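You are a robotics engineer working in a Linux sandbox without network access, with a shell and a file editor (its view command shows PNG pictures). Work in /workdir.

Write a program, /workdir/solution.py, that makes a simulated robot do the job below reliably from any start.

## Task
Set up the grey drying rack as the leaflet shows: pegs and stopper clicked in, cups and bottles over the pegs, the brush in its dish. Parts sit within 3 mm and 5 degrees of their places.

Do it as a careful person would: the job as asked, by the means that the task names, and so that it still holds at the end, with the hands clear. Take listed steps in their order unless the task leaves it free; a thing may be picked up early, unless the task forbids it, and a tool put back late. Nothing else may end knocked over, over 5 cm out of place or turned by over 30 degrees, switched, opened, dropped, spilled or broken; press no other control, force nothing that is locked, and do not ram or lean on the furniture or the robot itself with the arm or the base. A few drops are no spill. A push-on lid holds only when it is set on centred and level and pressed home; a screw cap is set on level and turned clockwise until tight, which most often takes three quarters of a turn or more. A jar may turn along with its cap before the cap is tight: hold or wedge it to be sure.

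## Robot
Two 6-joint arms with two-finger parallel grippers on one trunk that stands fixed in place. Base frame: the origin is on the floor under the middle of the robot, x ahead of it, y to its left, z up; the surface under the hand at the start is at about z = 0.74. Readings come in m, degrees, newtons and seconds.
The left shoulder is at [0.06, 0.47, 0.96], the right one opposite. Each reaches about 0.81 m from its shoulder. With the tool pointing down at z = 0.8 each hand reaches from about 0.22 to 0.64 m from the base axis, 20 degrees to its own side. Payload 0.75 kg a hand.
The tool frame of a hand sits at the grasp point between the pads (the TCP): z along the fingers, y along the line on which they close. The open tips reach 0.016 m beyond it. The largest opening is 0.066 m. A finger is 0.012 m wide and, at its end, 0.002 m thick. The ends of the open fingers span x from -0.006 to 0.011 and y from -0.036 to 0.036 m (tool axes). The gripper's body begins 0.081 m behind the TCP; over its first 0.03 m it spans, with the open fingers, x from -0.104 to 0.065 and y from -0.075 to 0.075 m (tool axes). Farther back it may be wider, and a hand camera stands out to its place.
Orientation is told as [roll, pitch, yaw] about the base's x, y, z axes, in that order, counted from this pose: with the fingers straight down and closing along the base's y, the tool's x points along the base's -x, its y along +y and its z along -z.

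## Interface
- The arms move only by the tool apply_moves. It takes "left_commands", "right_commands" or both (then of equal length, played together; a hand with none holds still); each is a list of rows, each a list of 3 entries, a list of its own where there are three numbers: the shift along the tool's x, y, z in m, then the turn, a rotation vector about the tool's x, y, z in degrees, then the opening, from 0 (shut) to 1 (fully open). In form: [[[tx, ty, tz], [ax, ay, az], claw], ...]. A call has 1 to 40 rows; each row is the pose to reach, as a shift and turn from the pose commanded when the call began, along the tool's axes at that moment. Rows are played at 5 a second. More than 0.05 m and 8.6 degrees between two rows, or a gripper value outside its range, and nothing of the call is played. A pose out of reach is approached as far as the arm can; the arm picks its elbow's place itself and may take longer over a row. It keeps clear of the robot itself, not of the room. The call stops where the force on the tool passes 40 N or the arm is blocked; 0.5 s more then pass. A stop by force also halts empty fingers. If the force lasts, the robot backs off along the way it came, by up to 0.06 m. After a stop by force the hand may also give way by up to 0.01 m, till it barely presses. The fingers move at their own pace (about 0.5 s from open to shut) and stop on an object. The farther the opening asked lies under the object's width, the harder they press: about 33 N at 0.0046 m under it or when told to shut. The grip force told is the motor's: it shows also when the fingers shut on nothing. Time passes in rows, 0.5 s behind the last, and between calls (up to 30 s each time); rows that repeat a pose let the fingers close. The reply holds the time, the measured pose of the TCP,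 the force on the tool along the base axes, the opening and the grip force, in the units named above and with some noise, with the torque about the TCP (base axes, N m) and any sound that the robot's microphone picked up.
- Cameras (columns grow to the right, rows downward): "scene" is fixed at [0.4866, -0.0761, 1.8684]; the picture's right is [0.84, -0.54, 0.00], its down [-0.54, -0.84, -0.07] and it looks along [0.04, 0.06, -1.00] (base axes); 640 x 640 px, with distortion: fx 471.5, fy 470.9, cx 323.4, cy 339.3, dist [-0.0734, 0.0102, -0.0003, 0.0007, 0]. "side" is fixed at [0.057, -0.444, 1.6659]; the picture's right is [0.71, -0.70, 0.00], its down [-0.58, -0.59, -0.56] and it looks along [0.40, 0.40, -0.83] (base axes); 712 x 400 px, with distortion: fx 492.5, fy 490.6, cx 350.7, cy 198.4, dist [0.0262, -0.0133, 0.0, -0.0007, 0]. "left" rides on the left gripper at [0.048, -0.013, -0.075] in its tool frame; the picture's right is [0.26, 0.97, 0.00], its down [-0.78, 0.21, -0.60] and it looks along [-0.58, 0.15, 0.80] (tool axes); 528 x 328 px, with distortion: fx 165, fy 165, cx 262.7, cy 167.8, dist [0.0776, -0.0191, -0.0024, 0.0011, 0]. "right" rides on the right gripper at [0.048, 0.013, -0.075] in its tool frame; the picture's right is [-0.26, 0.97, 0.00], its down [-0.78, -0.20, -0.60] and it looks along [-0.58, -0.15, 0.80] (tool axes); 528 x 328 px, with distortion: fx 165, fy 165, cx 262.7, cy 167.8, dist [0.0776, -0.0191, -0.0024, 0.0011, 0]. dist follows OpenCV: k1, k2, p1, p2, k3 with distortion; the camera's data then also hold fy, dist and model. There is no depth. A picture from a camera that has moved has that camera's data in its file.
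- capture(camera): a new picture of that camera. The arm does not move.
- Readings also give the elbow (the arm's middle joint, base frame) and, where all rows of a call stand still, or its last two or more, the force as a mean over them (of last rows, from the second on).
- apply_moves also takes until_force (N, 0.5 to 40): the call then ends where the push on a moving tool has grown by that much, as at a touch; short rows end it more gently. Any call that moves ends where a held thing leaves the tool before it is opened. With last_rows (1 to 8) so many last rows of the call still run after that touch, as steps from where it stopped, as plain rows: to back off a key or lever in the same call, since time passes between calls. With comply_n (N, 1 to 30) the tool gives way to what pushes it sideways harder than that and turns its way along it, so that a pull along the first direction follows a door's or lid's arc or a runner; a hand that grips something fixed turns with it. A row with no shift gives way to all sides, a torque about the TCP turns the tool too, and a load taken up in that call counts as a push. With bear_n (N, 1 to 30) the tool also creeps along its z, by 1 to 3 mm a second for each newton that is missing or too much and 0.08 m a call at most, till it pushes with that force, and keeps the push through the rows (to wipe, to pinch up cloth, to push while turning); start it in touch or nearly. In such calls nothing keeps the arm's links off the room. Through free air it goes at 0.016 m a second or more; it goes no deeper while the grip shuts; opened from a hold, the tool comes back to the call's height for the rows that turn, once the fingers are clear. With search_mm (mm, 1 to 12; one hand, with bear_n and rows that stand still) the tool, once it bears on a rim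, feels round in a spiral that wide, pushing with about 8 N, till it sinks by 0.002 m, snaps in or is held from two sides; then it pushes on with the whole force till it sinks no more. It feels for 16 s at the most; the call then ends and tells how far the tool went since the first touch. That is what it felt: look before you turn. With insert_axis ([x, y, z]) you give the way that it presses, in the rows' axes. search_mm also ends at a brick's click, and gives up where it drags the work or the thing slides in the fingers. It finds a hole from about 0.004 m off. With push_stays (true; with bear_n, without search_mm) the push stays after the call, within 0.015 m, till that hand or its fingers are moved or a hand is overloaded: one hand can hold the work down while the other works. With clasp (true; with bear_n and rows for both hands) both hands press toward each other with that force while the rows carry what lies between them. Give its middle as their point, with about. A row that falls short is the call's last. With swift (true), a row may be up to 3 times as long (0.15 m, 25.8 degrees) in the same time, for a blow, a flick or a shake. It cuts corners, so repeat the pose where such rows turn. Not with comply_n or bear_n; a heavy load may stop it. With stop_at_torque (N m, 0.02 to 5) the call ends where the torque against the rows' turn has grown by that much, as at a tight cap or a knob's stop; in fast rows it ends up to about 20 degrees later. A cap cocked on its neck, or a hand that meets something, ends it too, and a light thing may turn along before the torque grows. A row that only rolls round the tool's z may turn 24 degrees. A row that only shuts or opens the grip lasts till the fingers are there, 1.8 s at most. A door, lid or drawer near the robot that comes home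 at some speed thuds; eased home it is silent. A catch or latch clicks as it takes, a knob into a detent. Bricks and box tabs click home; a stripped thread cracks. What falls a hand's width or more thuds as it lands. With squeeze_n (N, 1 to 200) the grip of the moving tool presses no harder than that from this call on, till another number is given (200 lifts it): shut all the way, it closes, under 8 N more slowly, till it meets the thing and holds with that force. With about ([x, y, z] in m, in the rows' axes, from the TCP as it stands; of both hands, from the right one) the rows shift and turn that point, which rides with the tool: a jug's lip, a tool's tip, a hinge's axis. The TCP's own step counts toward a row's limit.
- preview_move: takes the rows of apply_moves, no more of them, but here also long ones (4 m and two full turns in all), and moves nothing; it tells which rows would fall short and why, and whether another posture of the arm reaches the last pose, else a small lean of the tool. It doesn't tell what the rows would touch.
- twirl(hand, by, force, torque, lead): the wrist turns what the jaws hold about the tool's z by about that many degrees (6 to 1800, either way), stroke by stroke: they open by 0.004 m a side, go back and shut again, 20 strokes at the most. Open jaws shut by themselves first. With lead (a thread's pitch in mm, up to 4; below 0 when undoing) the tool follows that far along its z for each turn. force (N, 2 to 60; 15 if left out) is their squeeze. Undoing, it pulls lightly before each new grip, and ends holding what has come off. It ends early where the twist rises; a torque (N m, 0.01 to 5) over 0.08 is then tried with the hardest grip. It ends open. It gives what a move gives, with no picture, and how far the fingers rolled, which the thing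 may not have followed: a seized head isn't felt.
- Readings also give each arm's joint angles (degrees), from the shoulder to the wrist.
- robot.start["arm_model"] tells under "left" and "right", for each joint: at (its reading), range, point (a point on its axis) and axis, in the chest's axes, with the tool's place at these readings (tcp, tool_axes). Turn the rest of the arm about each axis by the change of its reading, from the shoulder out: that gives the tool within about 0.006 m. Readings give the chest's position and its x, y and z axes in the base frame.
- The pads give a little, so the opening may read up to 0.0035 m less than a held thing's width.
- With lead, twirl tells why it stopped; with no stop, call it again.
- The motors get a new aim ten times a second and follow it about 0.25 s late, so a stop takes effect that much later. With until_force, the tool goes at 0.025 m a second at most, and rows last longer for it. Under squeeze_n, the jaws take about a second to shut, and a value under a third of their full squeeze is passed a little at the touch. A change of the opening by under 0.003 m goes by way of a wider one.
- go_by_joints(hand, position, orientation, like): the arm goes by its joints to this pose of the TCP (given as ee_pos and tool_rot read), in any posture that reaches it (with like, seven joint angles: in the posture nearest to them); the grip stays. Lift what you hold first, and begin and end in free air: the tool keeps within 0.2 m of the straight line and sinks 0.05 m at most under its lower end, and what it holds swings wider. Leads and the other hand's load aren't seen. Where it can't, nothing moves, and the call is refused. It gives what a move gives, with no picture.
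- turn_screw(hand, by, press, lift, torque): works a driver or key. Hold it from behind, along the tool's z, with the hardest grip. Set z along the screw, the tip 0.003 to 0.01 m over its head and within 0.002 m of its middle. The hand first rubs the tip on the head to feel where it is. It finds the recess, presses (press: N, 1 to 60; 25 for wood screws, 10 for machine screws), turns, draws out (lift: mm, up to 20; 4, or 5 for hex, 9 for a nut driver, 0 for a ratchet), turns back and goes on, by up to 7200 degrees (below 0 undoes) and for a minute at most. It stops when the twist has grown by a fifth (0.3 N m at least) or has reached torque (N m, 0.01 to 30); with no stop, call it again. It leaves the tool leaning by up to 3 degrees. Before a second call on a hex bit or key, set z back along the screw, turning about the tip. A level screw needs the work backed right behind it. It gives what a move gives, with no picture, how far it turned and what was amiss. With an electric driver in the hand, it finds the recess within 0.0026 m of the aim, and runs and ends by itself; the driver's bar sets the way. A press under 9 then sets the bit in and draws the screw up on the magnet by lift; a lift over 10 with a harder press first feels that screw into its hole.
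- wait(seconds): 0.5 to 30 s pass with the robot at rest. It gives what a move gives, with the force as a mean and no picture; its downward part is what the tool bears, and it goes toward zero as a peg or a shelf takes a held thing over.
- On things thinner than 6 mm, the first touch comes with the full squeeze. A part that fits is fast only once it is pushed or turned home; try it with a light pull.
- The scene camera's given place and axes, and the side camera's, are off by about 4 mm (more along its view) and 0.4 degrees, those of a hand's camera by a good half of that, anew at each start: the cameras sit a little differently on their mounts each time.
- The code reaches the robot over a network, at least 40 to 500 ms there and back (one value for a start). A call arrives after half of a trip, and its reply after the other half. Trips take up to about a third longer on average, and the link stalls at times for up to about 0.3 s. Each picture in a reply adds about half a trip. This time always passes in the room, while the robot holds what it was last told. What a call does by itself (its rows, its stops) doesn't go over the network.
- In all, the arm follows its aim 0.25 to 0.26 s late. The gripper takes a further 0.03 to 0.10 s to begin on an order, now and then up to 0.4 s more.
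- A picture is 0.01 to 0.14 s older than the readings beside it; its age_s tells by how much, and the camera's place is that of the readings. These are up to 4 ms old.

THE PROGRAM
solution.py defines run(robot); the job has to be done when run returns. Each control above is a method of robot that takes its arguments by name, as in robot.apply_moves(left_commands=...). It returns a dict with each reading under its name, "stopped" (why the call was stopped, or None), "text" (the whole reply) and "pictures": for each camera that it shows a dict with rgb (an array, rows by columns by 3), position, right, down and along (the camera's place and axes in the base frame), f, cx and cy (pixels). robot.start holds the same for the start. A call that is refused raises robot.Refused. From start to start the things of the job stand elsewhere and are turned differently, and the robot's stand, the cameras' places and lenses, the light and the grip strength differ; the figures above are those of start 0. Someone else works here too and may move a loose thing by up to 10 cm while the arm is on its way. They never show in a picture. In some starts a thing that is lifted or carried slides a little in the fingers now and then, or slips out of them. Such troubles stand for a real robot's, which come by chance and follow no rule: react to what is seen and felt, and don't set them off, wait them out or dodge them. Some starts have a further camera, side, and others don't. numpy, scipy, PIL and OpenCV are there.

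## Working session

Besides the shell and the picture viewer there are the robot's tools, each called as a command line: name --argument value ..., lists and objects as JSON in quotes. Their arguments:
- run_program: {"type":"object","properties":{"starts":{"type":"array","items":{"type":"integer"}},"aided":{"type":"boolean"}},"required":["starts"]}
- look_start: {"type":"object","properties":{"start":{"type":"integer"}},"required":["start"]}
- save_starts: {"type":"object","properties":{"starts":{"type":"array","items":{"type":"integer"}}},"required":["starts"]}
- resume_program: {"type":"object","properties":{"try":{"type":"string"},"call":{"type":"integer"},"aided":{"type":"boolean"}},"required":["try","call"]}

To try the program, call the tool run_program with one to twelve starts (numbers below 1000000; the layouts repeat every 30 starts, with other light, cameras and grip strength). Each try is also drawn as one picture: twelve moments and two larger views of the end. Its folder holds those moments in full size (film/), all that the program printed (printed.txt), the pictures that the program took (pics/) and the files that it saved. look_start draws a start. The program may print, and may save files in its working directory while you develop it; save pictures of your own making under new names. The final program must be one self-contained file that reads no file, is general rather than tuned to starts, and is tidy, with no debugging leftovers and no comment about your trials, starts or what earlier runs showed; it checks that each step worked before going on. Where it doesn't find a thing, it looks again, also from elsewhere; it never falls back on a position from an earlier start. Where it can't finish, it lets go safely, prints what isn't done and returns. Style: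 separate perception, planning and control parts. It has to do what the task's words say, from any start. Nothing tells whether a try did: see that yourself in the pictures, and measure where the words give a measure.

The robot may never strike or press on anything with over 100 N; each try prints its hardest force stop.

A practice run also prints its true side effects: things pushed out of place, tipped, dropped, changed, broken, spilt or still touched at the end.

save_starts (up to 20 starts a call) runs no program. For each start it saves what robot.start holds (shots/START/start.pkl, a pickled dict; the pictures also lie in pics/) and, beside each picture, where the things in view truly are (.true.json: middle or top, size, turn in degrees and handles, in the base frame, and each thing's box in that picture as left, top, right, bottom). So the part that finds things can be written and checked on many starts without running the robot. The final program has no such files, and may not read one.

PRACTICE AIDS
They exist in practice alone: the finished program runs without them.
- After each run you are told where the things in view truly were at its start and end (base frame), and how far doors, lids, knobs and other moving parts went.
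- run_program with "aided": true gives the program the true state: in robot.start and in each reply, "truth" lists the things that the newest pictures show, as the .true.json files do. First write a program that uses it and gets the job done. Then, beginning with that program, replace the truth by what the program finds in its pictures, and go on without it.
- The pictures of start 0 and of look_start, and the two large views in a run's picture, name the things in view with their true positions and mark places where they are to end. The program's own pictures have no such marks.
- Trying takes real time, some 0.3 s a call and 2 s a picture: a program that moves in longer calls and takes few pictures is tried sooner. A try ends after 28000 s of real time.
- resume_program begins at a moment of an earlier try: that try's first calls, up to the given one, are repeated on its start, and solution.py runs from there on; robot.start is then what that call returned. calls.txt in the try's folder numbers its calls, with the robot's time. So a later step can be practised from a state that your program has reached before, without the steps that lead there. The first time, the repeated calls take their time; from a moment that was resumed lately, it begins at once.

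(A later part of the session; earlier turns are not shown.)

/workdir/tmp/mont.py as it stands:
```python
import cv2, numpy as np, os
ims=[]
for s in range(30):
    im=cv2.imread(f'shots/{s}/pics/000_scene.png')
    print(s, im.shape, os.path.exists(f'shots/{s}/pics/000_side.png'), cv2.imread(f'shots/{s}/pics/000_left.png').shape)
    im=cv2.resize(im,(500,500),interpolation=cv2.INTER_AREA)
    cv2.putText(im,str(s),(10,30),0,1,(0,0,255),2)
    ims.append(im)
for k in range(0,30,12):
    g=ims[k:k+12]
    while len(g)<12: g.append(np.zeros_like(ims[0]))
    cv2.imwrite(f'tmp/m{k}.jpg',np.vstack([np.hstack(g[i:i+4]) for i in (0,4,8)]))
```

View /workdir/runs/012_start11/film.png

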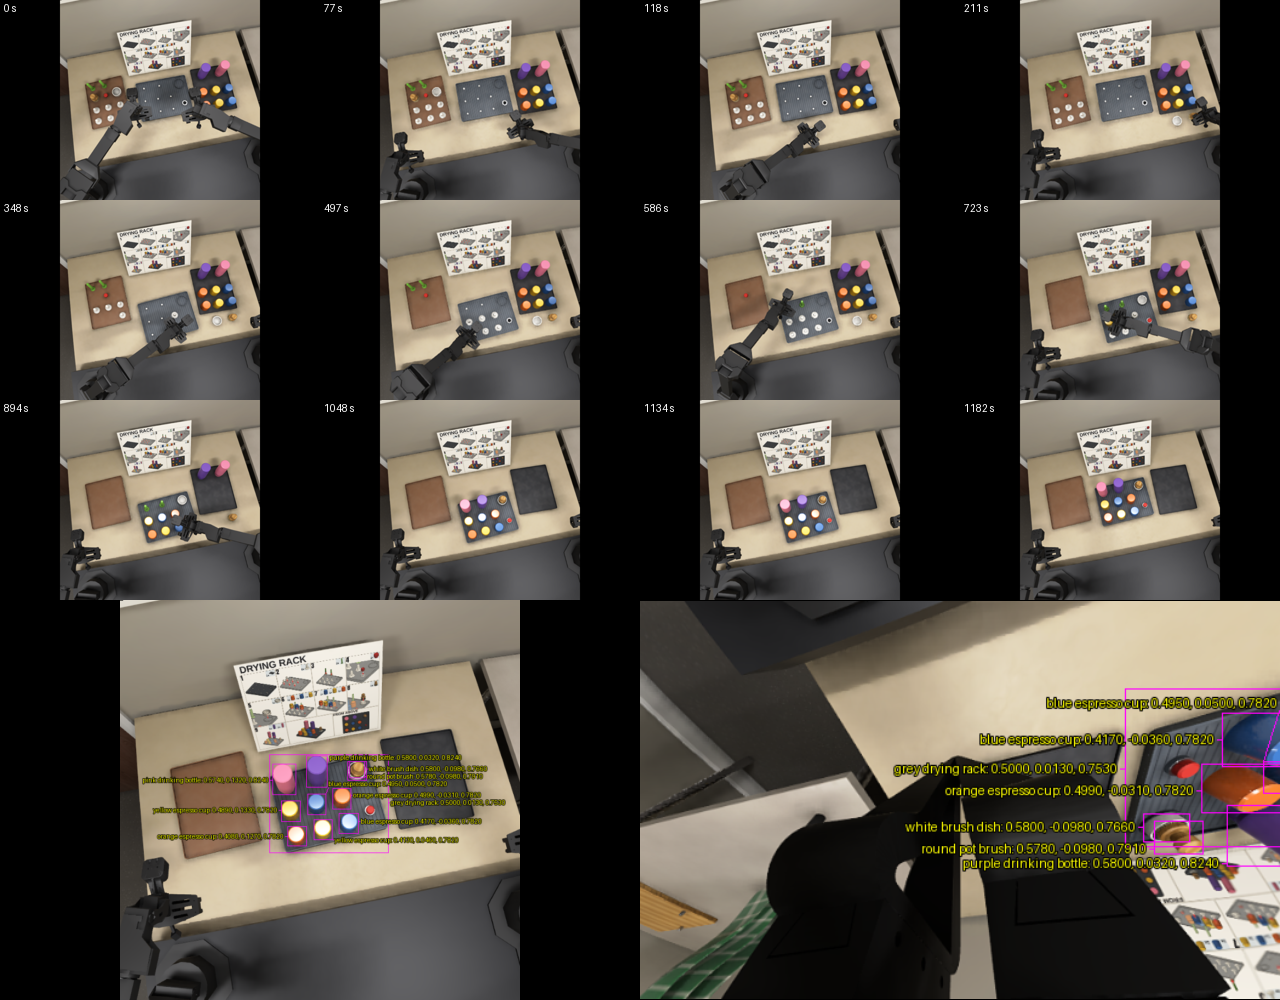

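```bash
cd /workdir && for s in 11 3; do echo "== $s"; sed -n '/TRUTH checked/,$p' runs/012_start$s/log.txt | cut -c1-250 | head -50; done; grep -h -E "draw|pinched" runs/012_start11/log.txt
```

```text
== 11
 596 1133.9 TRUTH checked rack [397.9   8.7] 4.4 | yel[-0.8  1. ] blu[-0.1 -0.3] ora[-0.3 -0.5] ora[-0.1 -0.8] yel[-0.3 -0.1] blu[-0.6 -1.3] pin[-0.  -0.5] pur[-0.6  0.3] whi[1.5 0.3] rou[-0.4  0.5]
 604 1155.0 push left [0. 0. 0.] [-3.1  4.7 -3.3] [1.  0.7 2.3] [-4.1, 6.2, -6.8]
 604 1155.0 push right [0. 0. 0.] [-5.  -2.7 -4.3] [-0.6  0.4  1.4] [-8.2, -11.9, 5.1]
 605 1157.7 push left [ 2.2 -3.3  2.3] [-9.4  0.2 -0.6] [1.2 1.7 4.8] [-15.7, 21.7, 7.4]
 605 1157.7 push right [3.5 1.9 3. ] [-7.8 -4.5 -3. ] [-1.8  1.6  0.7] [-16.9, -21.8, 4.2]
 606 1161.0 push left [ 8.8 -3.4  2.8] [-2.7 -0.5  2. ] [1.1 1.8 5. ] [-17.0, 20.0, 11.2]
 606 1161.0 push right [9.  5.1 5.1] [ 1.2 -2.5  1. ] [-1.6  1.5  0.3] [-18.3, -21.7, 4.7]
 607 1164.1 push left [10.7 -3.   1.4] [-1.4  0.   1.9] [1.3 2.  4.7] [-22.5, 25.8, 14.5]
 607 1164.1 push right [8.1 6.8 4.4] [ 3.4 -1.   1.2] [-1.7  1.4 -0.3] [-13.9, -15.0, 7.3]
 608 1166.0    reply apply_moves stopped in row 5 (right hand): the force on the tool passed its limit at 40 N (the readings are from after the stop) (hand on the other arm); the commanded pose is now the measured one ['stopped in row 5 (right hand):
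 608 1166.0 push left [11.7 -3.   0. ] [-29.8  -2.4  -0.1] [1.8 2.9 6.4] [5.0, -6.7, -1.6]
 608 1166.0 push right [5.7 7.5 3.6] [-23.6  -1.7  -0.3] [-2.8  2.8 -0.3] [5.5, 6.8, -0.8]
 609 1168.4    reply apply_moves stopped in row 8 (right hand): the force on the tool passed its limit at 40 N (the readings are from after the stop) (hand on the other arm); the commanded pose is now the measured one ['stopped in row 8 (right hand):
 609 1168.4 push left [32.5 -1.3  0.1] [-24.6  -0.2  -4.4] [2.5 3.8 7.2] [7.0, -8.7, -2.8]
 609 1168.4 push right [22.3  8.6  3.8] [-12.7  -3.5  -1.4] [-3.4  3.3 -0.7] [5.3, 4.3, -2.7]
 613 1180.0 rack located [(array([495.5,  10.5, 753.6]), 3.2, 0.83), (array([495.4,  10.6, 753.7]), 3.3, 0.83)]
 614 1180.0 TRUTH returned rack [500.9  13.4] 2.9 | yel[-2.7  0.1] blu[-1.  -1.1] ora[-1.2 -0.2] ora[-1.9 -1.8] yel[-1.1 -0.9] blu[-1.3 -1. ] pin[-1.9 -0.3] pur[-1.  -0.5] whi[ 0.3 -0.3] rou[-1.7 -0.2]
== 3
 626 1060.5 TRUTH checked rack [382.8   4.4] 4.7 | yel[-0.8  1.3] blu[ 0.3 -0.1] ora[ 0.4 -1.3] ora[-1.3 -0.9] yel[-1.  -0.2] blu[ 0.2 -0.6] pin[ 0.9 -0.8] pur[-0.4 -1. ] whi[0.9 0.1] rou[2. 1.]
 634 1079.5    reply apply_moves None ["right hand out of reach, approached as far as the arm can: row 2 (row 2: the arm would meet the robot's body; short by 0.003 m and 1.0 degrees)"]
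 635 1080.4    reply apply_moves None ["right hand out of reach, approached as far as the arm can: row 1 (row 1: the arm would meet the robot's body; short by 0.01 m and 2.0 degrees)"]
 636 1081.3    reply apply_moves None ["right hand out of reach, approached as far as the arm can: row 1 (row 1: the arm would meet the robot's body; short by 0.005 m and 1.0 degrees)"]
 636 1081.3 push left [0. 0. 0.] [-3.1  2.7 -3.6] [0.4 0.5 2.5] [2.4, -5.4, -3.2]
 636 1081.3 push right [0. 0. 0.] [-8.2 -1.5 -3.6] [-0.3  0.2  0.3] [0.2, -2.1, 2.6]
 637 1082.3    reply apply_moves None ["right hand out of reach, approached as far as the arm can: row 1 (row 1: the arm would meet the robot's body; short by 0.005 m and 1.0 degrees)"]
 637 1082.3 push left [ 2.2 -1.9  2.5] [-31.9   0.7  -3.2] [0.4 0.5 2.5] [-6.0, 10.6, 0.7]
 637 1082.3 push right [5.7 1.  2.6] [-35.1  -2.9  -3.8] [-0.3  0.2  0.3] [-1.6, -2.6, 3.2]
 638 1083.2    reply apply_moves None ["right hand out of reach, approached as far as the arm can: row 1 (row 1: the arm would meet the robot's body; short by 0.005 m and 1.0 degrees)"]
 638 1083.2 push left [24.5 -2.4  4.7] [-60.8  -1.   -3. ] [0.6 0.5 2.4] [-9.0, 13.8, 8.6]
 638 1083.2 push right [30.3  3.1  5.2] [-61.8  -4.4  -4. ] [-0.4  0.2  0.3] [-0.8, -1.9, 3.4]
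 639 1084.2    reply apply_moves None ["right hand out of reach, approached as far as the arm can: row 1 (row 1: the arm would meet the robot's body; short by 0.005 m and 1.0 degrees)"]
 639 1084.2 push left [60.  -1.7  6.9] [-89.8  -2.6  -3. ] [0.9 0.7 2.6] [-12.4, 16.5, 18.3]
 639 1084.2 push right [60.   6.1  8. ] [-88.4  -6.   -4.3] [-0.4  0.2  0.3] [-0.2, -1.0, 3.5]
 640 1085.2    reply apply_moves None ["right hand out of reach, approached as far as the arm can: row 1 (row 1: the arm would meet the robot's body; short by 0.005 m and 1.0 degrees)"]
 640 1085.2 push left [60.   0.1  9. ] [-118.7   -4.2   -2.9] [1.3 1.1 2.5] [-14.4, 21.4, 24.7]
 640 1085.2 push right [60.  10.3 10. ] [-115.3   -7.7   -4.5] [-0.5  0.2  0.2] [-0.9, -4.1, 2.4]
 641 1086.5    reply apply_moves stopped in row 2 (left hand): the force on the tool passed its limit at 40 N (the readings are from after the stop) (hand on the other arm); the commanded pose is now the measured one ["right hand out of reach, approa
 641 1086.5 push left [60.   3.1 10. ] [-147.8   -6.4   -3.3] [1.2 1.1 2.7] [-0.3, 1.5, 0.3]
 641 1086.5 push right [60.  15.7 10. ] [-142.7   -9.1   -4.5] [-0.4  0.5  0.3] [-1.5, 0.1, 0.2]
 643 1097.0    reply apply_moves stopped in row 5 (left hand): the force on the tool passed its limit at 40 N (the readings are from after the stop) (hand on the other arm); the commanded pose is now the measured one ['stopped in row 5 (left hand): t
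 643 1097.0 push left [60.   7.6 10. ] [45.7 12.5  8.6] [1.4 2.2 4.9] [-2.9, 3.1, 2.0]
 643 1097.0 push right [60.  22.1 10. ] [48.7 14.5  5.8] [-1.9  1.6 -0.2] [-0.8, -0.9, 1.1]
 647 1108.2 rack located [(array([525.2,   1.3, 753.5]), 2.6, 0.14), (array([567.9,  17. , 753.3]), 3.2, 0.79)]
 647 1108.2 TROUBLE the rack is not back in its place
 650 1111.5 rack located [(array([567.8,  17. , 753.3]), 3.2, 0.79), (array([567.9,  17. , 753.3]), 3.3, 0.79)]
 657 1129.7 push left [0. 0. 0.] [ 1.2  2.8 -0.8] [0.2 0.4 1.1] [-13.4, 13.8, 3.4]
 657 1129.7 push right [0. 0. 0.] [-0.9  0.  -0.3] [0.  0.1 0.4] [-9.2, -8.6, 3.7]
 658 1131.9 push left [-0.9 -2.   0.6] [ 1.7  1.4 -2.8] [ 0.1 -0.1  0.7] [9.9, -9.7, -7.8]
 658 1131.9 push right [ 0.7 -0.   0.2] [ 0.3 -0.1 -3.3] [-0.2  0.   0.4] [11.3, 10.9, -6.6]
 659 1134.0 push left [-2.1 -2.9  2.5] [ 0.8 -0.1 -1.3] [ 0.1 -0.   0.6] [8.0, -8.8, -7.0]
 659 1134.0 push right [0.4 0.1 2.5] [ 1.4 -0.8 -0.8] [-0.2  0.3  0.3] [10.9, 9.6, -6.7]
 660 1135.3 push left [-2.6 -2.8  3.5] [0.2 0.2 0.1] [ 0.1 -0.   0.6] [13.1, -12.6, -8.1]
 660 1135.3 push right [-0.5  0.6  3.1] [ 0.7 -0.7  0. ] [-0.2  0.1  0.1] [10.1, 9.7, -6.9]
 664 1146.3 rack located [(array([525.3,   0.8, 753.5]), 2.6, 0.12), (array([567.9,  17. , 753.3]), 3.2, 0.79)]
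 664 1146.3 TROUBLE the rack is not back in its place
 667 1149.7 rack located [(array([567.9,  17. , 753.3]), 3.2, 0.79), (array([567.9,  17. , 753.3]), 3.2, 0.79)]
 674 1168.1 push left [0. 0. 0.] [ 0.7  2.4 -1.7] [0.2 0.1 1.3] [-12.5, 14.2, 2.9]
 674 1168.1 push right [0. 0. 0.] [-1.6 -0.5 -1.6] [-0.1  0.   0.4] [-11.0, -12.8, 3.3]
 675 1170.2 push left [-0.5 -1.7  1.2] [ 2.8  0.7 -2.3] [0.  0.2 0.5] [14.2, -14.3, -6.2]
 675 1170.2 push right [1.1 0.4 1.1] [ 0.8 -0.7 -2.8] [-0.1  0.2  0.5] [11.5, 11.6, -6.3]
 676 1172.4 push left [-2.4 -2.2  2.8] [ 0.8  0.2 -0.4] [ 0.2 -0.   0.5] [12.9, -13.7, -7.3]
 676 1172.4 push right [0.5 0.9 3.1] [ 2.  -1.1 -1.2] [-0.2  0.   0.4] [10.4, 10.6, -7.5]
 677 1173.8 push left [-3.  -2.4  3.1] [-0.7  0.2 -0.1] [ 0.1 -0.1  0.5] [13.0, -13.6, -7.2]
 677 1173.8 push right [-0.9  1.6  3.9] [-0.9 -0.4 -0.9] [-0.2  0.2  0. ] [6.3, 7.7, -7.7]
 681 1184.8 rack located [(array([525.7,   0.3, 753.5]), 2.4, 0.13), (array([567.9,  17. , 753.3]), 3.2, 0.79)]
 681 1184.8 TROUBLE the rack is not back in its place
 684 1188.1 rack located [(array([567.9,  17. , 753.3]), 3.3, 0.78), (array([567.9,  17. , 753.3]), 3.3, 0.79)]
 691 1206.7 push left [0. 0. 0.] [ 0.5  2.3 -2.2] [0.2 0.4 1. ] [-14.2, 14.2, 3.5]
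 116  238.5 pinched [ 1.  -0.5 -0.5] [-0.2 -0.2 -0.1] [1.7, -1.4, -0.6] 3.8
 117  243.0 draw [30.6 11.6 -0.5] [-0.1 -0.7  2.7] [14.8, -13.4, -7.1] 3.8
 118  246.0 draw [ 4.4  1.2 -0.2] [ 0.4 -0.7  4. ] [12.1, -7.1, -6.8] 3.8
```

```bash
cd /workdir && awk '$1>=440 && $1<=540' runs/012_start10/log.txt | cut -c1-200
```

```text
 440  752.7 released [ 1.3 -0.8  2.2] [-0.1 -0.4 -0.2]
 442  754.7 rack seen [-0.3 -0.7  0.4] [-0.  -0.  -0.2] 0.92 511
 442  754.7 inspect orange cup [ 2.1 -0.4 -0.4] [ 0. -0.  0.] 0.99 | free [ 2.5 -0.  -1.6] [-0.3  0.4 -0. ] 1.00
 442  754.7 RESULT orange cup [ 2.1 -0.5 -0.4] lean 0.0
 444  756.6 take orange cup [ 0.2  0.3 -0.7] 0.98 124
 446  760.1 take orange cup [-0.2  0.1  0.2] 0.99 161
 447  761.7 at grasp [ 0.  -0.2  0.1] [-0.2  0.1 -0.2]
 448  763.6 gap 51.3 expected 51.1 [0.8 1.2 0.7] [ 0.2 -0.2 -0. ]
 450  765.0 held [1.4 1.4 0.5] [-0.  -0.1  0. ] 0.97 130 gap 51.3
 450  765.0 rack seen [0.1 0.3 0.6] [0.1 0.  0.2] 0.83 363
 455  771.5 set down [0.6 0.4 3.2] [ 0.2 -0.1 -0.1] [-0.4, -2.6, 3.5]
 456  772.7 set down [-0.4 -0.3 -0.8] [-0.2 -0.   0.3] [-4.0, -4.6, 4.6]
 457  774.1 released [-0.1 -0.8 -0.9] [-0.4 -0.1  0.3]
 459  776.1 rack seen [ 0.1 -0.1  0.6] [ 0.  -0.  -0.1] 0.88 497
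 459  776.1 inspect orange cup [-0.1 -0.9 -0.4] [ 0. -0. -0.] 0.94 | free [ 0.2 -0.6 -1.9] [-0.8  0.6 -0. ] 0.98
 459  776.1 RESULT orange cup [-0.2 -0.9 -0.4] lean 0.0
 459  776.1 CHECKPOINT 459 step 13
 460  776.1 PLAN orange cup [ 533.7 -280.   744. ] right 25 52 67 cost 0.7
 462  781.5 take orange cup [ 0.1  2.8 -0.4] 0.65 84
 465  786.3 take orange cup [ 0.2  1.  -2. ] 0.85 141
 466  788.1 at grasp [ 0.2 -0.  -0.1] [-0.1 -0.2  0.3]
 467  789.5 gap 50.8 expected 51.1 [1.1 1.8 0.7] [ 0.2 -0.6  0.5]
 470  796.9 held [1.1 0.8 0.1] [ 0.1  0.1 -0. ] 0.77 106 gap 50.8
 470  796.9 rack seen [0.5 0.7 0.7] [ 0.1  0.  -0.1] 0.74 249
 472  799.9 held [-0.   0.2 -0.1] [ 1.  0. -0.] 0.95 134 gap 50.8
 472  799.9 rack seen [-0.2 -0.1  0.9] [ 0.1 -0.  -0. ] 0.47 120
 472  799.9 TROUBLE the rack is not where it was
 475  808.2 held [-0.  -0.  -0.2] [-0.6 -0.2 -0. ] 0.94 130 gap 50.8
 476  810.6 set down [-1.2  1.6  2.2] [0.  0.1 0.3] [-4.3, 0.4, 2.3]
 477  811.8 set down [ 0.  -0.9  0.6] [-0.   0.1  0.2] [-1.6, -0.6, 3.8]
 478  813.2 released [ 0.4 -0.7  0.8] [ 0.1 -0.2  0.3]
 482  820.6 rack located [(array([394. ,   2.2, 753.9]), 3.3, 0.78), (array([394. ,   2.2, 753.9]), 3.3, 0.78)]
 483  820.6 PLAN orange cup [ 533.7 -281.   744. ] right 25 52 68 cost 0.7
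 485  827.0 take orange cup [-0.3  2.6 -0.4] 0.65 82
 488  831.6 take orange cup [ 0.6  0.9 -2. ] 0.84 143
 490  834.8 at grasp [ 0.8 -0.5  0.4] [-0.2 -0.2  0.5]
 491  836.7 gap 50.8 expected 51.1 [1.6 0.7 0.9] [-0.  -0.3  0.4]
 494  844.1 held [1.2 1.4 0.2] [-0.   0.2 -0. ] 0.78 107 gap 50.8
 494  844.1 rack seen [2.1 0.9 0.6] [ 0.1  0.  -0.1] 0.73 240
 496  847.2 held [-0.1  0.1 -0.1] [ 0.6 -0.3 -0. ] 0.95 131 gap 50.8
 496  847.2 rack seen [-0.5  0.1  1. ] [ 0.1 -0.  -0. ] 0.48 123
 496  847.2 TROUBLE the rack is not where it was
 499  855.7 held [ 0.   0.1 -0.2] [-0.2 -0.1  0. ] 0.94 130 gap 50.8
 500  858.1 set down [0.7 0.7 2.4] [ 0.3 -0.2 -0.1] [2.3, 0.7, 3.8]
 501  859.2 set down [-0.4 -0.5 -0.1] [-0.3  0.1 -0.2] [-9.8, -1.4, 3.0]
 502  860.6 released [-0.7 -1.6 -0.7] [-0.5  0.4 -0.4]
 506  868.0 rack located [(array([394. ,   2.1, 753.9]), 3.3, 0.79), (array([394. ,   2.1, 753.9]), 3.3, 0.79)]
 507  868.0 PLAN orange cup [ 533.5 -282.3  744. ] right 25 52 68 cost 0.7
 509  874.0 take orange cup [-0.2  2.4 -0.2] 0.54 68
 512  878.6 take orange cup [ 0.5  0.9 -2.3] 0.86 140
 513  880.5 at grasp [ 0.4 -0.5  0.5] [-0.1  0.1  0.1]
 514  882.3 gap 50.8 expected 51.1 [0.8 0.4 0.5] [-0.2 -0.1  0.2]
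 516  886.9    reply apply_moves stopped in row 12 (right hand): the held thing left the tool; the commanded pose is now the measured one ['heard: thud', 'stopped in row 12 (right hand): the held thin
 516  886.9 TROUBLE the right arm has stopped (stopped in row 12 (right hand): the held thing left the tool; the commanded pose is now the measured one)
 520  894.3 rack located [(array([394. ,   2.1, 754. ]), 3.3, 0.78), (array([394. ,   2.1, 754. ]), 3.3, 0.79)]
 521  894.3 PLAN orange cup [ 518.4 -253.3  744. ] right 25 25 68 cost 0.2
 523  900.4 take orange cup [4.7 6.4 0.1] 0.32 39
 523  900.4 TROUBLE the orange cup is not where it was
 526  906.3 rack located [(array([394. ,   2.1, 754. ]), 3.3, 0.79), (array([394. ,   2.1, 754. ]), 3.3, 0.79)]
 527  906.3 PLAN orange cup [ 518.5 -253.2  744. ] right 25 25 68 cost 0.2
 529  912.4 take orange cup [4.6 7.1 0.1] 0.34 41
 529  912.4 TROUBLE the orange cup is not where it was
 532  918.2 rack located [(array([394. ,   2.2, 754. ]), 3.3, 0.77), (array([394. ,   2.2, 754. ]), 3.3, 0.78)]
 533  918.2 PLAN orange cup [ 518.4 -253.3  744. ] right 25 25 68 cost 0.2
 535  924.2 take orange cup [4.4 6.4 0.1] 0.33 40
 535  924.2 TROUBLE the orange cup is not where it was
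 538  930.0 rack located [(array([394. ,   2.1, 754. ]), 3.3, 0.79), (array([394. ,   2.1, 754. ]), 3.3, 0.79)]
```

```bash
cd /workdir && awk '$1>=366 && $1<=400' runs/012_start6/log.txt | cut -c1-260; ls runs/012_start10/shots | awk '$1>"0460"' | tr '\n' ' '; ls runs/012_start10/pics | tail -20 | tr '\n' ' '; cat dev/mont.py dev/crop.py dev/lib0.py
```

```text
 366  589.2 set down [ 0.3 -0.2 -0.2] [-0.   0.  -0.1] [-7.3, -6.2, 3.0]
 367  590.5 released [0.  0.5 0.1] [-0.   0.2  0.1]
 369  592.1 rack seen [0.1 0.3 0.2] [0.1 0.  0.1] 0.96 210
 369  592.1 inspect dish [-0.1 -0.   0. ] [-0. -0. -0.] 1.00 | free [-0.1 -0.1  0.1] [-0.3 -0.4 -0. ] 1.00
 369  592.1 RESULT dish [-0.1  0.   0. ] lean 0.0
 369  592.1 CHECKPOINT 369 step 10
 370  592.1 PLAN yellow cup [ 427.8 -318.8  744. ] right 30 52 62 cost 2.1
 372  597.3 take yellow cup [3.2 2.7 0.2] 0.80 105
 376  602.5 take yellow cup [-0.4 -0.5  0.5] 0.73 128
 378  604.9 at grasp [-0.   0.  -0.1] [-0.2  0.1  0.2]
 379  606.6 gap 50.8 expected 51.1 [-0.2  0.  -0.2] [-0.2  0.1  0.2]
 381  610.3    reply apply_moves stopped in row 8 (right hand): the held thing left the tool; the commanded pose is now the measured one ['stopped in row 8 (right hand): the held thing left the tool; the commanded pose is now the measured one']
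 381  610.3 TROUBLE the right arm has stopped (stopped in row 8 (right hand): the held thing left the tool; the commanded pose is now the measured one)
 385  617.1 rack located [(array([391.7,   4.1, 753.7]), 3.5, 0.81), (array([391.7,   4.1, 753.7]), 3.5, 0.81)]
 386  617.1 PLAN yellow cup [ 431.8 -308.6  744. ] right 30 53 62 cost 1.8
 388  622.7 take yellow cup [3.2 2.6 0.4] 0.88 112
 391  627.1 take yellow cup [-0.4 -0.3  0.3] 0.93 152
 392  628.4 at grasp [-0.1 -0.8 -0.3] [-0.1  0.3  0.2]
 393  630.2 gap 50.6 expected 51.1 [2.2 0.2 0.6] [-0.1 -0.3 -0. ]
 396  636.9 held [0.8 1.7 0.7] [ 0.  -0.4  0. ] 0.96 139 gap 50.6
 396  636.9 rack seen [-0.3 -0.5 -1.2] [-0.1  0.   0.4] 0.88 200
 398  639.5 held [ 0.1 -0.1 -0. ] [-0.5 -0.5  0. ] 0.97 142 gap 50.6
 398  639.5 rack seen [ 0.5 -0.  -1.2] [-0.2 -0.  -0.1] 0.92 151
 400  642.1 set down [ 0.  -0.2  1.8] [-0. -0. -0.] [-6.3, -9.9, 2.7]
0462_take.jpg 0465_take.jpg 0470_held.jpg 0470_rack.jpg 0472_held.jpg 0472_rack.jpg 0475_held.jpg 0485_take.jpg 0488_take.jpg 0494_held.jpg 0494_rack.jpg 0496_held.jpg 0496_rack.jpg 0499_held.jpg 0509_take.jpg 0512_take.jpg 0523_take.jpg 0529_take.jpg 0535_take.jpg 562_scene.json 562_scene.png 563_scene.json 563_scene.png 565_right.json 565_right.png 568_scene.json 568_scene.png 569_scene.json 569_scene.png 571_right.json 571_right.png 574_scene.json 574_scene.png 575_scene.json 575_scene.png 577_right.json 577_right.png 580_scene.json 580_scene.png import sys,cv2,numpy as np
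# usage: mont.py out cols scale files...
out,cols,sc=sys.argv[1],int(sys.argv[2]),float(sys.argv[3]); fs=sys.argv[4:]
ims=[]
for f in fs:
    im=cv2.imread(f)
    if f.endswith(('left.png','right.png')): im=im[::-1,::-1].copy()
    im=cv2.resize(im,None,fx=sc,fy=sc,interpolation=cv2.INTER_CUBIC if sc>1 else cv2.INTER_AREA)
    cv2.putText(im,f.split('/')[-1][:-4],(5,18),0,0.6,(0,0,255),2); ims.append(im)
H=max(i.shape[0] for i in ims);W=max(i.shape[1] for i in ims)
ims=[cv2.copyMakeBorder(i,0,H-i.shape[0],0,W-i.shape[1],cv2.BORDER_CONSTANT) for i in ims]
while len(ims)%cols: ims.append(np.zeros_like(ims[0]))
cv2.imwrite(out,np.vstack([np.hstack(ims[i:i+cols]) for i in range(0,len(ims),cols)]))
import sys,cv2,numpy as np
# usage: crop.py out cols scale x0,y0,x1,y1 files...
out,cols,sc=sys.argv[1],int(sys.argv[2]),float(sys.argv[3]); b=list(map(int,sys.argv[4].split(','))); ims=[]
for f in sys.argv[5:]:
    im=cv2.imread(f)
    if f.endswith(('left.png','right.png')): im=cv2.resize(im[::-1,::-1],None,fx=2,fy=2,interpolation=cv2.INTER_CUBIC)
    im=cv2.resize(im[b[1]:b[3],b[0]:b[2]],None,fx=sc,fy=sc,interpolation=cv2.INTER_CUBIC if sc>1 else cv2.INTER_AREA)
    p=f.split('/'); cv2.putText(im,p[1][-7:].split('t')[-1]+' '+p[-1][:-4],(5,18),0,0.6,(0,0,255),2); ims.append(im)
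while len(ims)%cols: ims.append(np.zeros_like(ims[0]))
cv2.imwrite(out,np.vstack([np.hstack(ims[i:i+cols]) for i in range(0,len(ims),cols)]))
import numpy as np, cv2, pickle, json, glob
from scipy.spatial.transform import Rotation
from scipy.optimize import least_squares
np.set_printoptions(precision=2,suppress=True,linewidth=200)
EDGE_NOISE=1.0
for f in sorted(glob.glob('/workdir/src/*.py')): exec(compile(open(f).read(),f,'exec'))
def start(s): return pickle.load(open(f'/workdir/shots/{s}/start.pkl','rb'))
def truth(s):
    th={}
    for f in glob.glob(f'/workdir/shots/{s}/pics/*.true.json'):
        for t in json.load(open(f))['things']: th[(t['name'],tuple(t['centre']))]=t
    return list(th.values())
def draw(view,groups,sc=3,box=None,gamma=0.7,dots=None):
    im=(255*np.clip(view.rgb/255,0,1)**gamma).astype(np.uint8)[...,::-1]
    im=cv2.resize(im,None,fx=sc,fy=sc,interpolation=cv2.INTER_CUBIC)
    cs,_=cv2.findContours(cv2.resize(view.blind,None,fx=sc,fy=sc,interpolation=cv2.INTER_NEAREST),cv2.RETR_LIST,cv2.CHAIN_APPROX_SIMPLE); cv2.drawContours(im,cs,-1,(255,0,255),1)
    for m in groups:
        if not len(m): continue
        o,t=m.measure(view,2)
        for p,oo,tt in zip(m.pixels,o,t):
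            cv2.circle(im,tuple(np.rint((p+0.5)*sc-0.5).astype(int)),1,(0,255,0) if abs(oo)<0.7 and tt>0.15 else (0,0,255),-1)
    if box is not None: im=im[max(0,int(box[1]*sc)):int(box[3]*sc),max(0,int(box[0]*sc)):int(box[2]*sc)]
    return im
def tile(ims,cols):
    H=max(i.shape[0] for i in ims);W=max(i.shape[1] for i in ims)
    ims=[cv2.copyMakeBorder(i,0,H-i.shape[0],0,W-i.shape[1],cv2.BORDER_CONSTANT) for i in ims]
    while len(ims)%cols: ims.append(np.zeros_like(ims[0]))
    return np.vstack([np.hstack(ims[i:i+cols]) for i in range(0,len(ims),cols)])
def load(path):
    d=json.load(open(path+'.json')); d['rgb']=cv2.imread(path+'.png')[...,::-1]; return d
class _U(pickle.Unpickler):
    def persistent_load(s,i): return None if i[0]=='spy' else globals()[i[1]]
def restore(run,n): return _U(open('/workdir/runs/%s/ck/%d.pkl'%(run,n),'rb')).load()
def note(*a): print(*a)
def mm(v): return (np.asarray(v)*1000).round(1)
def pstr(step): return '%s %s'%(mm(step[:3]),np.degrees(step[3:]).round(1))
def shot(*a): pass
def pic_of(run,call):
    """picture file taken by capture call number `call`"""
    caps=[int(l.split()[0]) for l in open(f'/workdir/runs/{run}/calls.txt') if 'capture' in l]
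    fs=sorted({f[:-5] for f in glob.glob(f'/workdir/runs/{run}/pics/*.json') if not f.split('/')[-1].startswith('000') and 'true' not in f},key=lambda f:int(f.split('/')[-1].split('_')[0]))
    return fs[caps.index(call)]
def view_at(job,run,call,gap=0.066):
    f=pic_of(run,call); p=load(f)
    if f.endswith('scene'): return View(p,gains=job.rig.gains['scene'])
    arm=job.rig.left if f.endswith('left') else job.rig.right
    job.rig.picture=lambda c:p; arm.gap=gap; arm.q=arm.chain.rest.copy()
    return job.rig.hand_view(arm)
```

```bash
cd /workdir && S=runs/012_start10/shots; python dev/mont.py tmp/a.png 2 0.75 $S/0470_rack.jpg $S/0472_rack.jpg $S/0523_take.jpg $S/0462_take.jpg; grep -h -E "heard" runs/012_start10/log.txt | tail -2 | cut -c1-600; tail -30 runs/012_start10/calls.txt | head -12
```

```text
 347  595.3    reply apply_moves None ['heard: snap']
 516  886.9    reply apply_moves stopped in row 12 (right hand): the held thing left the tool; the commanded pose is now the measured one ['heard: thud', 'stopped in row 12 (right hand): the held thing left the tool; the commanded pose is now the measured one']
509 874.3 s capture
510 875.6 s apply_moves
511 878.6 s apply_moves
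512 878.9 s capture
513 880.5 s apply_moves
514 882.3 s apply_moves
515 883.7 s apply_moves
516 886.9 s apply_moves
517 888.7 s apply_moves
518 890.3 s apply_moves
519 894.3 s apply_moves
520 894.5 s capture
```

View /workdir/tmp/a.png

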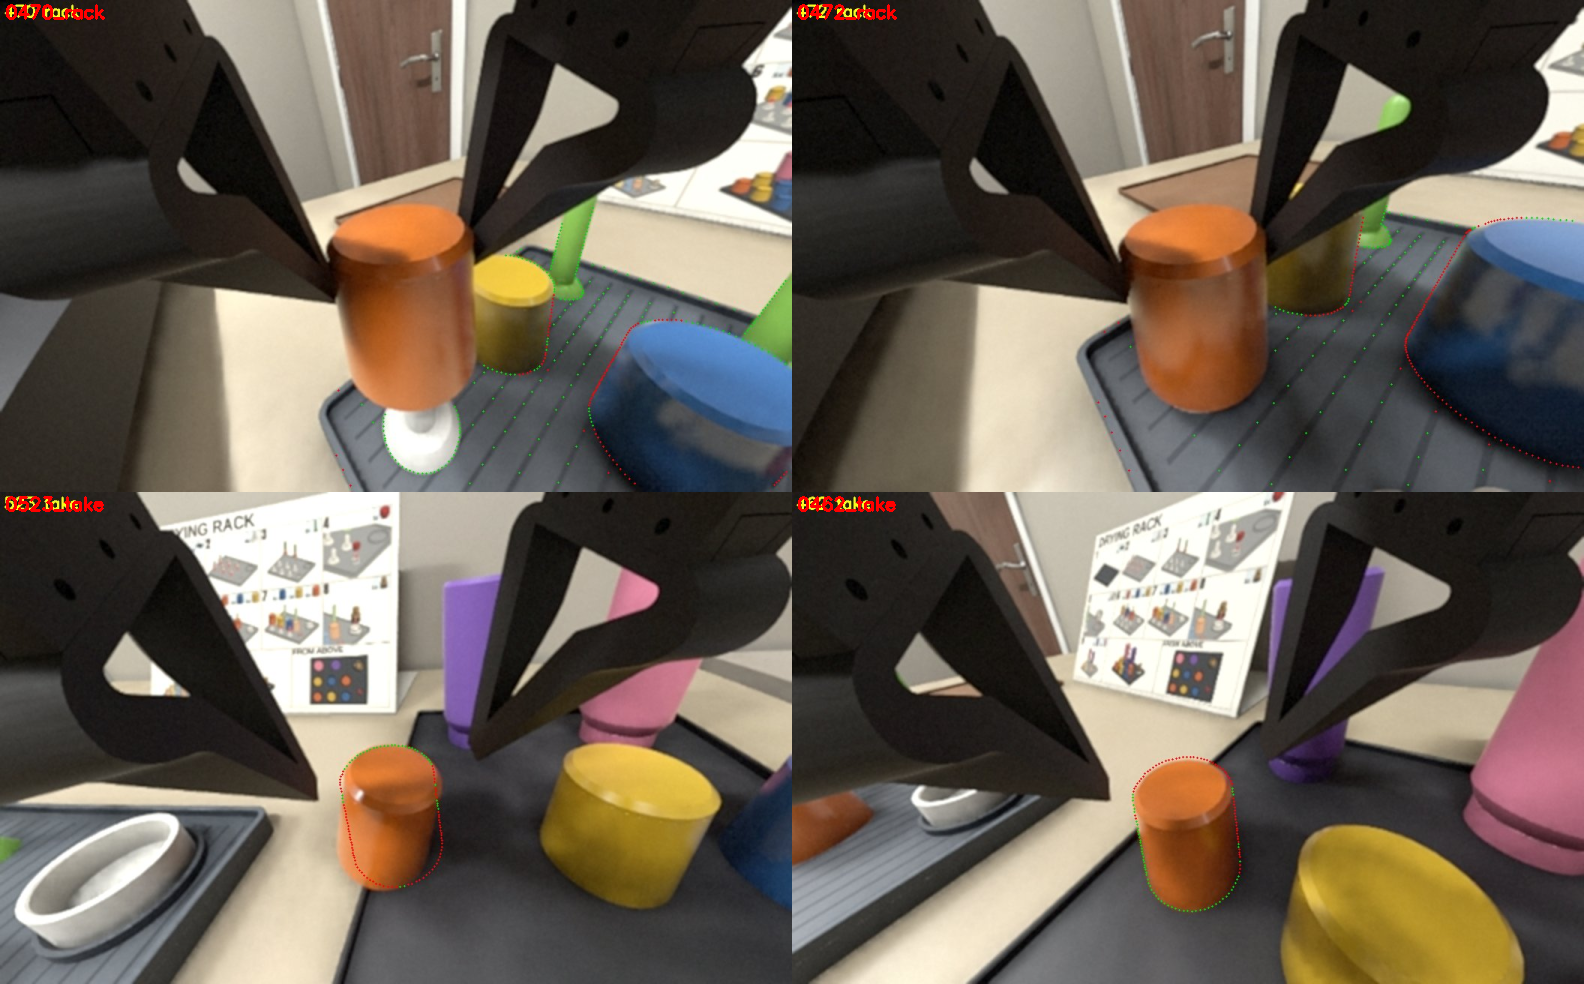

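```bash
cd /workdir && awk '$1>=340 && $1<=392' runs/012_start9/log.txt | cut -c1-170; echo ...; awk '$1>=560 && $1<=610' runs/012_start9/log.txt | grep -E "started|press|snap|held|rack seen" | cut -c1-150; for s in 0 3 6 10 11 12 13; do echo "-- $s"; sed -n '/PLAN stopper/,/CHECKPOINT/p' runs/012_start$s/log.txt | grep -E "PLAN|started|press|held" | cut -c1-130; done
```

```text
 340  595.5 held [-0.8 -0.1  5.2] [ 0.  -0.6 -0. ] 0.93 100 gap 15.8
 340  595.5 rack seen [ 1.2 -0.3  0.1] [-0.  0.  0.] 0.99 366
 342  597.7 held [-0.4  0.2  0.8] [-0.2 -0.   0. ] 0.92 97 gap 15.8
 342  597.7 rack seen [0.2 0.1 0. ] [-0.1 -0.   0.1] 0.97 322
 344  600.7 started [-0.3  0.  11.1] [-0.1 -0.3  0.1] [0.4, -0.7, 7.7]
 345  602.1 started [-0.3 -0.2  7.8] [-0.3 -0.4 -0. ] [1.7, -2.0, 7.1]
 349  608.3 press -3.0 [0. 0. 0.] [ 1.4 -0.   4.9] [-0.5 -0.6 -0.1] [2.6, -2.6, 6.6] 20.9
 350  609.7 press 2.0 [-0.7  0.   0. ] [ 1.7 -0.4  3.8] [-0.8 -1.  -0. ] [4.8, -4.5, 7.1] 20.9
 351  611.2 press 7.0 [-1.5  0.2  0. ] [ 1.7 -0.2  2.8] [-1.1 -1.3 -0. ] [5.8, -4.8, 10.7] 20.9
 352  613.0 press 11.0 [-2.4  0.3  0. ] [1.6 0.2 2.1] [-1.3 -1.6  0.1] [5.8, -3.4, 14.3] 20.9
 353  615.0    reply apply_moves None ['heard: snap']
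 353  615.0 press 15.0 [-3.2  0.2  0. ] [ 0.5  0.9 -1.3] [-1.6 -1.7  0.3] [-1.3, 3.0, 13.3] 20.9
 356  620.0 CHECKPOINT 356 step 8
 357  620.0 PLAN stopper [589.8 367.7 744. ] left 25 -11 -65 cost 0.2
 359  625.0 take stopper [4.5 0.4 0.2] 1.00 62
 361  627.8 take stopper [-0.   0.6  0.2] 0.58 42
 362  629.4 at grasp [-0.8 -0.2 -0.4] [ 0.1  0.1 -0.1]
 363  630.8 gap 24.5 expected 25.9 [-0.2  0.8 -0.2] [ 0.3 -0.1 -0.2]
 366  640.1 held [-2.5  3.6  3.1] [-3.6 -2.8 -0. ] 0.76 41 gap 24.5
 366  640.1 rack seen [-0.9  0.9 -1.8] [ 0.1 -0.  -0.1] 0.87 180
 368  642.8 held [-0.3  0.7  0.6] [-0.3 -0.1 -0. ] 0.66 35 gap 24.5
 368  642.8 rack seen [-0.3  0.1 -1.8] [ 0.1 -0.   0. ] 0.86 178
 371  647.1 started [-0.2 -1.4  9.9] [-0.5 -0.1 -0. ] [1.0, -4.0, 12.4]
 372  648.7 started [-0.7 -1.8 10.1] [-1.  -0.5 -0.1] [-7.6, 14.2, 12.8]
 373  650.5 started [-1.  -2.1 10.1] [-1.1 -0.5 -0.2] [-7.2, 18.5, 13.1]
 375  651.8 held [-0.2  0.5  0.1] [-0.1  0.   0. ] 0.69 37 gap 24.5
 375  651.8 rack seen [-0.1 -0.2 -1.8] [ 0.1 -0.  -0. ] 0.88 179
 378  656.5 started [ 1.  -1.3 10.7] [-0.8 -0.1  0.2] [2.6, -7.2, 13.0]
 379  658.1 started [ 1.2 -1.4 10.7] [-1.5 -0.5  0.1] [6.7, -15.6, 11.8]
 380  659.8 started [ 1.2 -1.6 10.6] [-1.8 -0.8  0.1] [6.7, -15.8, 12.3]
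 382  661.4 held [-0.1 -0.   0.2] [-0.1 -0.1 -0. ] 0.72 39 gap 24.5
 382  661.4 rack seen [ 0.   0.2 -1.8] [ 0.1 -0.1  0. ] 0.87 181
 384  664.5 started [ 0.9 -2.2 10.9] [-0.5 -0.3 -0.1] [-9.0, 20.9, 7.3]
 385  666.1 started [ 1.3 -2.9 11. ] [-1.2 -0.6 -0. ] [8.5, -19.2, 5.4]
 386  667.9 started [ 1.7 -3.9 10.7] [-1.9 -0.8 -0. ] [6.8, -16.7, 10.1]
 387  669.4 TROUBLE the stopper does not go on
 390  678.2 held [ 0.1  0.  -0.1] [-0.  -0.1  0. ] 0.53 29 gap 24.5
...
 561  972.0 held [-0.1 -0.   0.2] [ 0.1 -0.1 -0. ] 0.76 39 gap 24.3
 582 1011.6 held [-2.6  3.8  2.8] [-1.5 -2.5  0. ] 0.80 47 gap 24.5
 582 1011.6 rack seen [-0.5  0.3 -1.9] [ 0.1 -0.   0. ] 0.86 178
 584 1014.2 held [ 0.8 -0.8 -0.4] [0.2 0.2 0. ] 0.81 46 gap 24.5
 584 1014.2 rack seen [ 0.3  0.3 -1.6] [ 0.1 -0.1  0. ] 0.87 182
 590 1022.7 started [0.1 0.5 7.5] [-0.1 -0.4 -0.1] [1.1, -2.4, 4.1]
 591 1024.0 started [-0.6  0.2  6.3] [-0.5 -0.3 -0.2] [3.0, -7.1, 5.7]
 592 1025.8 started [-1.7  0.3  5.5] [-0.9 -0.3  0.2] [-2.5, 6.7, 9.7]
 594 1027.1 held [ 0.2 -0.3 -0.4] [-0.  0. -0.] 0.70 40 gap 24.5
 594 1027.1 rack seen [-0.   0.  -1.7] [ 0.1 -0.   0. ] 0.85 182
 597 1031.6 started [ 0.1 -0.2  6.3] [-0.1  0.1 -0.1] [-8.3, 19.4, 7.4]
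 598 1032.9 started [-1.  -0.5  5.6] [-0.4 -0.  -0.2] [7.5, -14.8, 4.4]
 599 1034.5 started [-1.6 -0.4  5.3] [-0.7 -0.1  0.1] [-4.2, 6.4, 7.3]
 601 1035.8 held [ 0.1 -0.1 -0.1] [ 0.  0. -0.] 0.66 38 gap 24.5
 601 1035.8 rack seen [-0.3 -0.2 -1.8] [ 0.1 -0.1 -0. ] 0.85 182
 604 1040.6 started [-0.3  0.1  6. ] [-0.5 -0.1 -0.4] [-5.9, 11.9, 4.6]
 605 1041.9 started [-0.7 -0.1  5.3] [-0.5 -0.2 -0.3] [3.9, -11.6, 10.1]
 606 1043.3 started [-1.3 -0.3  5.1] [-0.8 -0.3 -0.4] [4.0, -10.1, 11.0]
-- 0
 330  628.7 PLAN stopper [586.6 339.6 744. ] left 25 -14 -65 cost 0.2
 340  651.4 held [ 0.9 -0.6  0.4] [ 0.1  0.2 -0. ] 0.71 34 gap 24.4
 342  654.1 held [ 0.4 -0.3 -0.2] [ 0.1  0.  -0. ] 0.67 31 gap 24.4
 344  657.8 started [-0.2 -0.5  5.7] [-0.5 -0.2  0. ] [1.2, -3.0, 4.6]
 345  659.3 started [-0.9 -0.8  3.3] [-0.8 -0.1 -0. ] [1.2, -4.9, 4.1]
 350  667.7 press -3.0 [0. 0. 0.] [ 0.9 -0.6  7.6] [-0.4 -0.3  0.3] [3.6, -7.9, 1.5] 8.6
 351  669.5 press 2.0 [-0.4  0.3  0. ] [-0.1  1.7  2.8] [-0.6 -0.3  0.3] [11.4, -23.9, -4.5] 8.6
-- 3
 324  550.4 PLAN stopper [615.2 370.9 744. ] left 25 -10 -65 cost 0.3
 335  572.4 held [-0.4  1.4  2.4] [-0.4 -0.3  0. ] 0.63 32 gap 24.5
 337  574.5 held [0.  0.2 0.2] [-0.1 -0.1  0. ] 0.80 40 gap 24.5
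 343  581.7 started [ 0.4 -1.1  8.6] [-0.8 -0.1  0. ] [2.2, -2.7, 3.5]
 344  583.3 started [-0.3 -0.9  5.7] [-0.9 -0.2  0.1] [1.8, -3.7, 3.1]
 345  584.8 started [-0.8 -0.6  2.7] [-1.  -0.3 -0. ] [1.4, -7.3, 4.0]
 350  592.5 press -3.0 [0. 0. 0.] [1.  1.1 4.8] [-0.5 -0.3 -0.1] [4.9, -9.1, 1.5] 8.7
 351  593.9 press 2.0 [-0.5 -0.6  0. ] [1.2 0.6 3.4] [-0.7 -0.4  0.1] [3.0, -4.1, 3.2] 8.7
 352  595.4 press 7.0 [-1.1 -0.8  0. ] [1.5 0.4 2.7] [-1.  -0.5  0.2] [1.0, -0.8, 5.2] 8.7
-- 6
 326  524.7 PLAN stopper [587.6 327.8 744. ] left 25 -15 -65 cost 0.2
 335  542.9 held [0.1 0.7 0.9] [-0.2  0.  -0. ] 0.90 38 gap 24.4
 337  544.6 held [ 2.4 -2.7 -1.8] [-4.1 -1.4  0. ] 0.72 34 gap 24.4
 340  549.6 started [-0.6 -0.6  5.8] [-0.2 -0.   0.1] [-1.0, 1.8, 4.3]
 341  550.8 started [ 0.1 -1.1  4.7] [-0.5 -0.2  0.2] [6.7, -12.4, -3.6]
 346  557.3 press -3.0 [0. 0. 0.] [0.9 2.7 2.3] [-0.2 -0.2  0.1] [3.5, -9.0, 0.6] 8.8
-- 10
 327  560.1 PLAN stopper [587.9 330.4 744. ] left 25 -15 -65 cost 0.1
 336  579.5 held [0.3 0.3 0.8] [-0.1  0.  -0. ] 0.77 37 gap 24.5
 338  581.8 held [-0.1  0.5  0.6] [-0.1 -0.1  0. ] 0.80 39 gap 24.5
 340  585.0 started [-1.3 -1.3  6.5] [-0.4 -0.  -0.2] [1.5, -5.9, 5.3]
 341  586.4 started [-2.1 -0.   2.8] [-0.4 -0.  -0.2] [2.8, -6.3, 3.1]
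 346  593.9 press -3.0 [0. 0. 0.] [0.8 1.3 4. ] [-0.1 -0.4 -0.1] [1.6, -2.6, 0.4] 8.8
 347  595.3 press 2.0 [-0.4 -0.6  0. ] [1.  0.9 2.8] [-0.3 -0.5 -0.1] [0.3, 0.6, 4.1] 8.7
-- 11
 322  605.4 PLAN stopper [605.  374.1 744. ] left 25 -10 -64 cost 0.1
 332  628.4 held [0.2 0.2 0.2] [-0.1 -0.  -0. ] 0.73 35 gap 24.3
 334  630.9 held [ 0.3 -0.1 -0.3] [-0.  0.  0.] 0.73 36 gap 24.3
 335  633.2 started [ 1.2 -0.4  5.6] [-0.4 -0.2  0. ] [1.9, -4.3, 5.5]
 336  634.7 started [-0.6  0.6  2.1] [-0.2 -0.1  0.1] [1.1, -2.0, 3.9]
 341  642.8 press -3.0 [0. 0. 0.] [-1.4  1.2  2.1] [-0.2  0.1 -0.1] [10.2, -20.9, -5.9] 8.6
-- 12
 331  497.7 PLAN stopper [585.6 332.7 744. ] left 25 -15 -65 cost 0.3
 343  518.8 held [ 0.1 -0.1  1.2] [-0.1 -0.  -0. ] 0.66 27 gap 24.5
 345  520.4 held [ 1.3 -1.4 -1.1] [-3.1 -2.5  0. ] 0.89 40 gap 24.5
 349  525.7 started [ 0.5 -0.9  4.8] [-0.6 -0.1 -0.2] [12.1, -23.8, -2.0]
 355  533.5 press -3.0 [0. 0. 0.] [ 0.2 -0.3  7.6] [-0.5 -0.2  0.1] [4.0, -8.1, 2.4] 8.8
 356  534.9 press 2.0 [-0.1  0.1  0. ] [0.  0.6 2.5] [-0.9 -0.4  0. ] [8.1, -16.9, 4.8] 8.8
-- 13
 314  512.5 PLAN stopper [613.  367.6 744. ] left 25 -10 -65 cost 0.3
 324  531.5 held [-0.3  0.3  2.1] [-0.1 -0.1  0. ] 0.89 42 gap 24.2
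 326  533.2 held [ 0.5 -0.5 -0.2] [ 0.1  0.1 -0. ] 0.67 30 gap 24.2
 331  538.9 started [-0.  -1.4  8.5] [-0.5 -0.2 -0.2] [0.9, -3.8, 3.2]
 332  540.4 started [-1.5 -0.1  3. ] [-0.6 -0.3 -0.2] [4.0, -8.5, 2.3]
 338  548.0 press -3.0 [0. 0. 0.] [0.5 0.  6.1] [-0.5 -0.3  0.1] [3.0, -4.9, 2.6] 8.6
 339  549.2 press 2.0 [-0.3 -0.   0. ] [-0.1  1.   2.4] [-0.6 -0.2  0.1] [4.3, -8.4, 4.4] 8.6
```

```bash
cd /workdir && S=runs/012_start9/shots; python dev/crop.py tmp/a.png 4 2.0 420,260,640,480 $S/0359_take.jpg $S/0361_take.jpg $S/0366_held.jpg $S/0368_held.jpg $S/0582_held.jpg $S/0584_held.jpg runs/012_start6/shots/0335_held.jpg runs/012_start6/shots/0337_held.jpg runs/012_start12/shots/0343_held.jpg runs/012_start12/shots/0345_held.jpg runs/012_start11/shots/0332_held.jpg runs/012_start11/shots/0334_held.jpg
```

```text
(no output)
```

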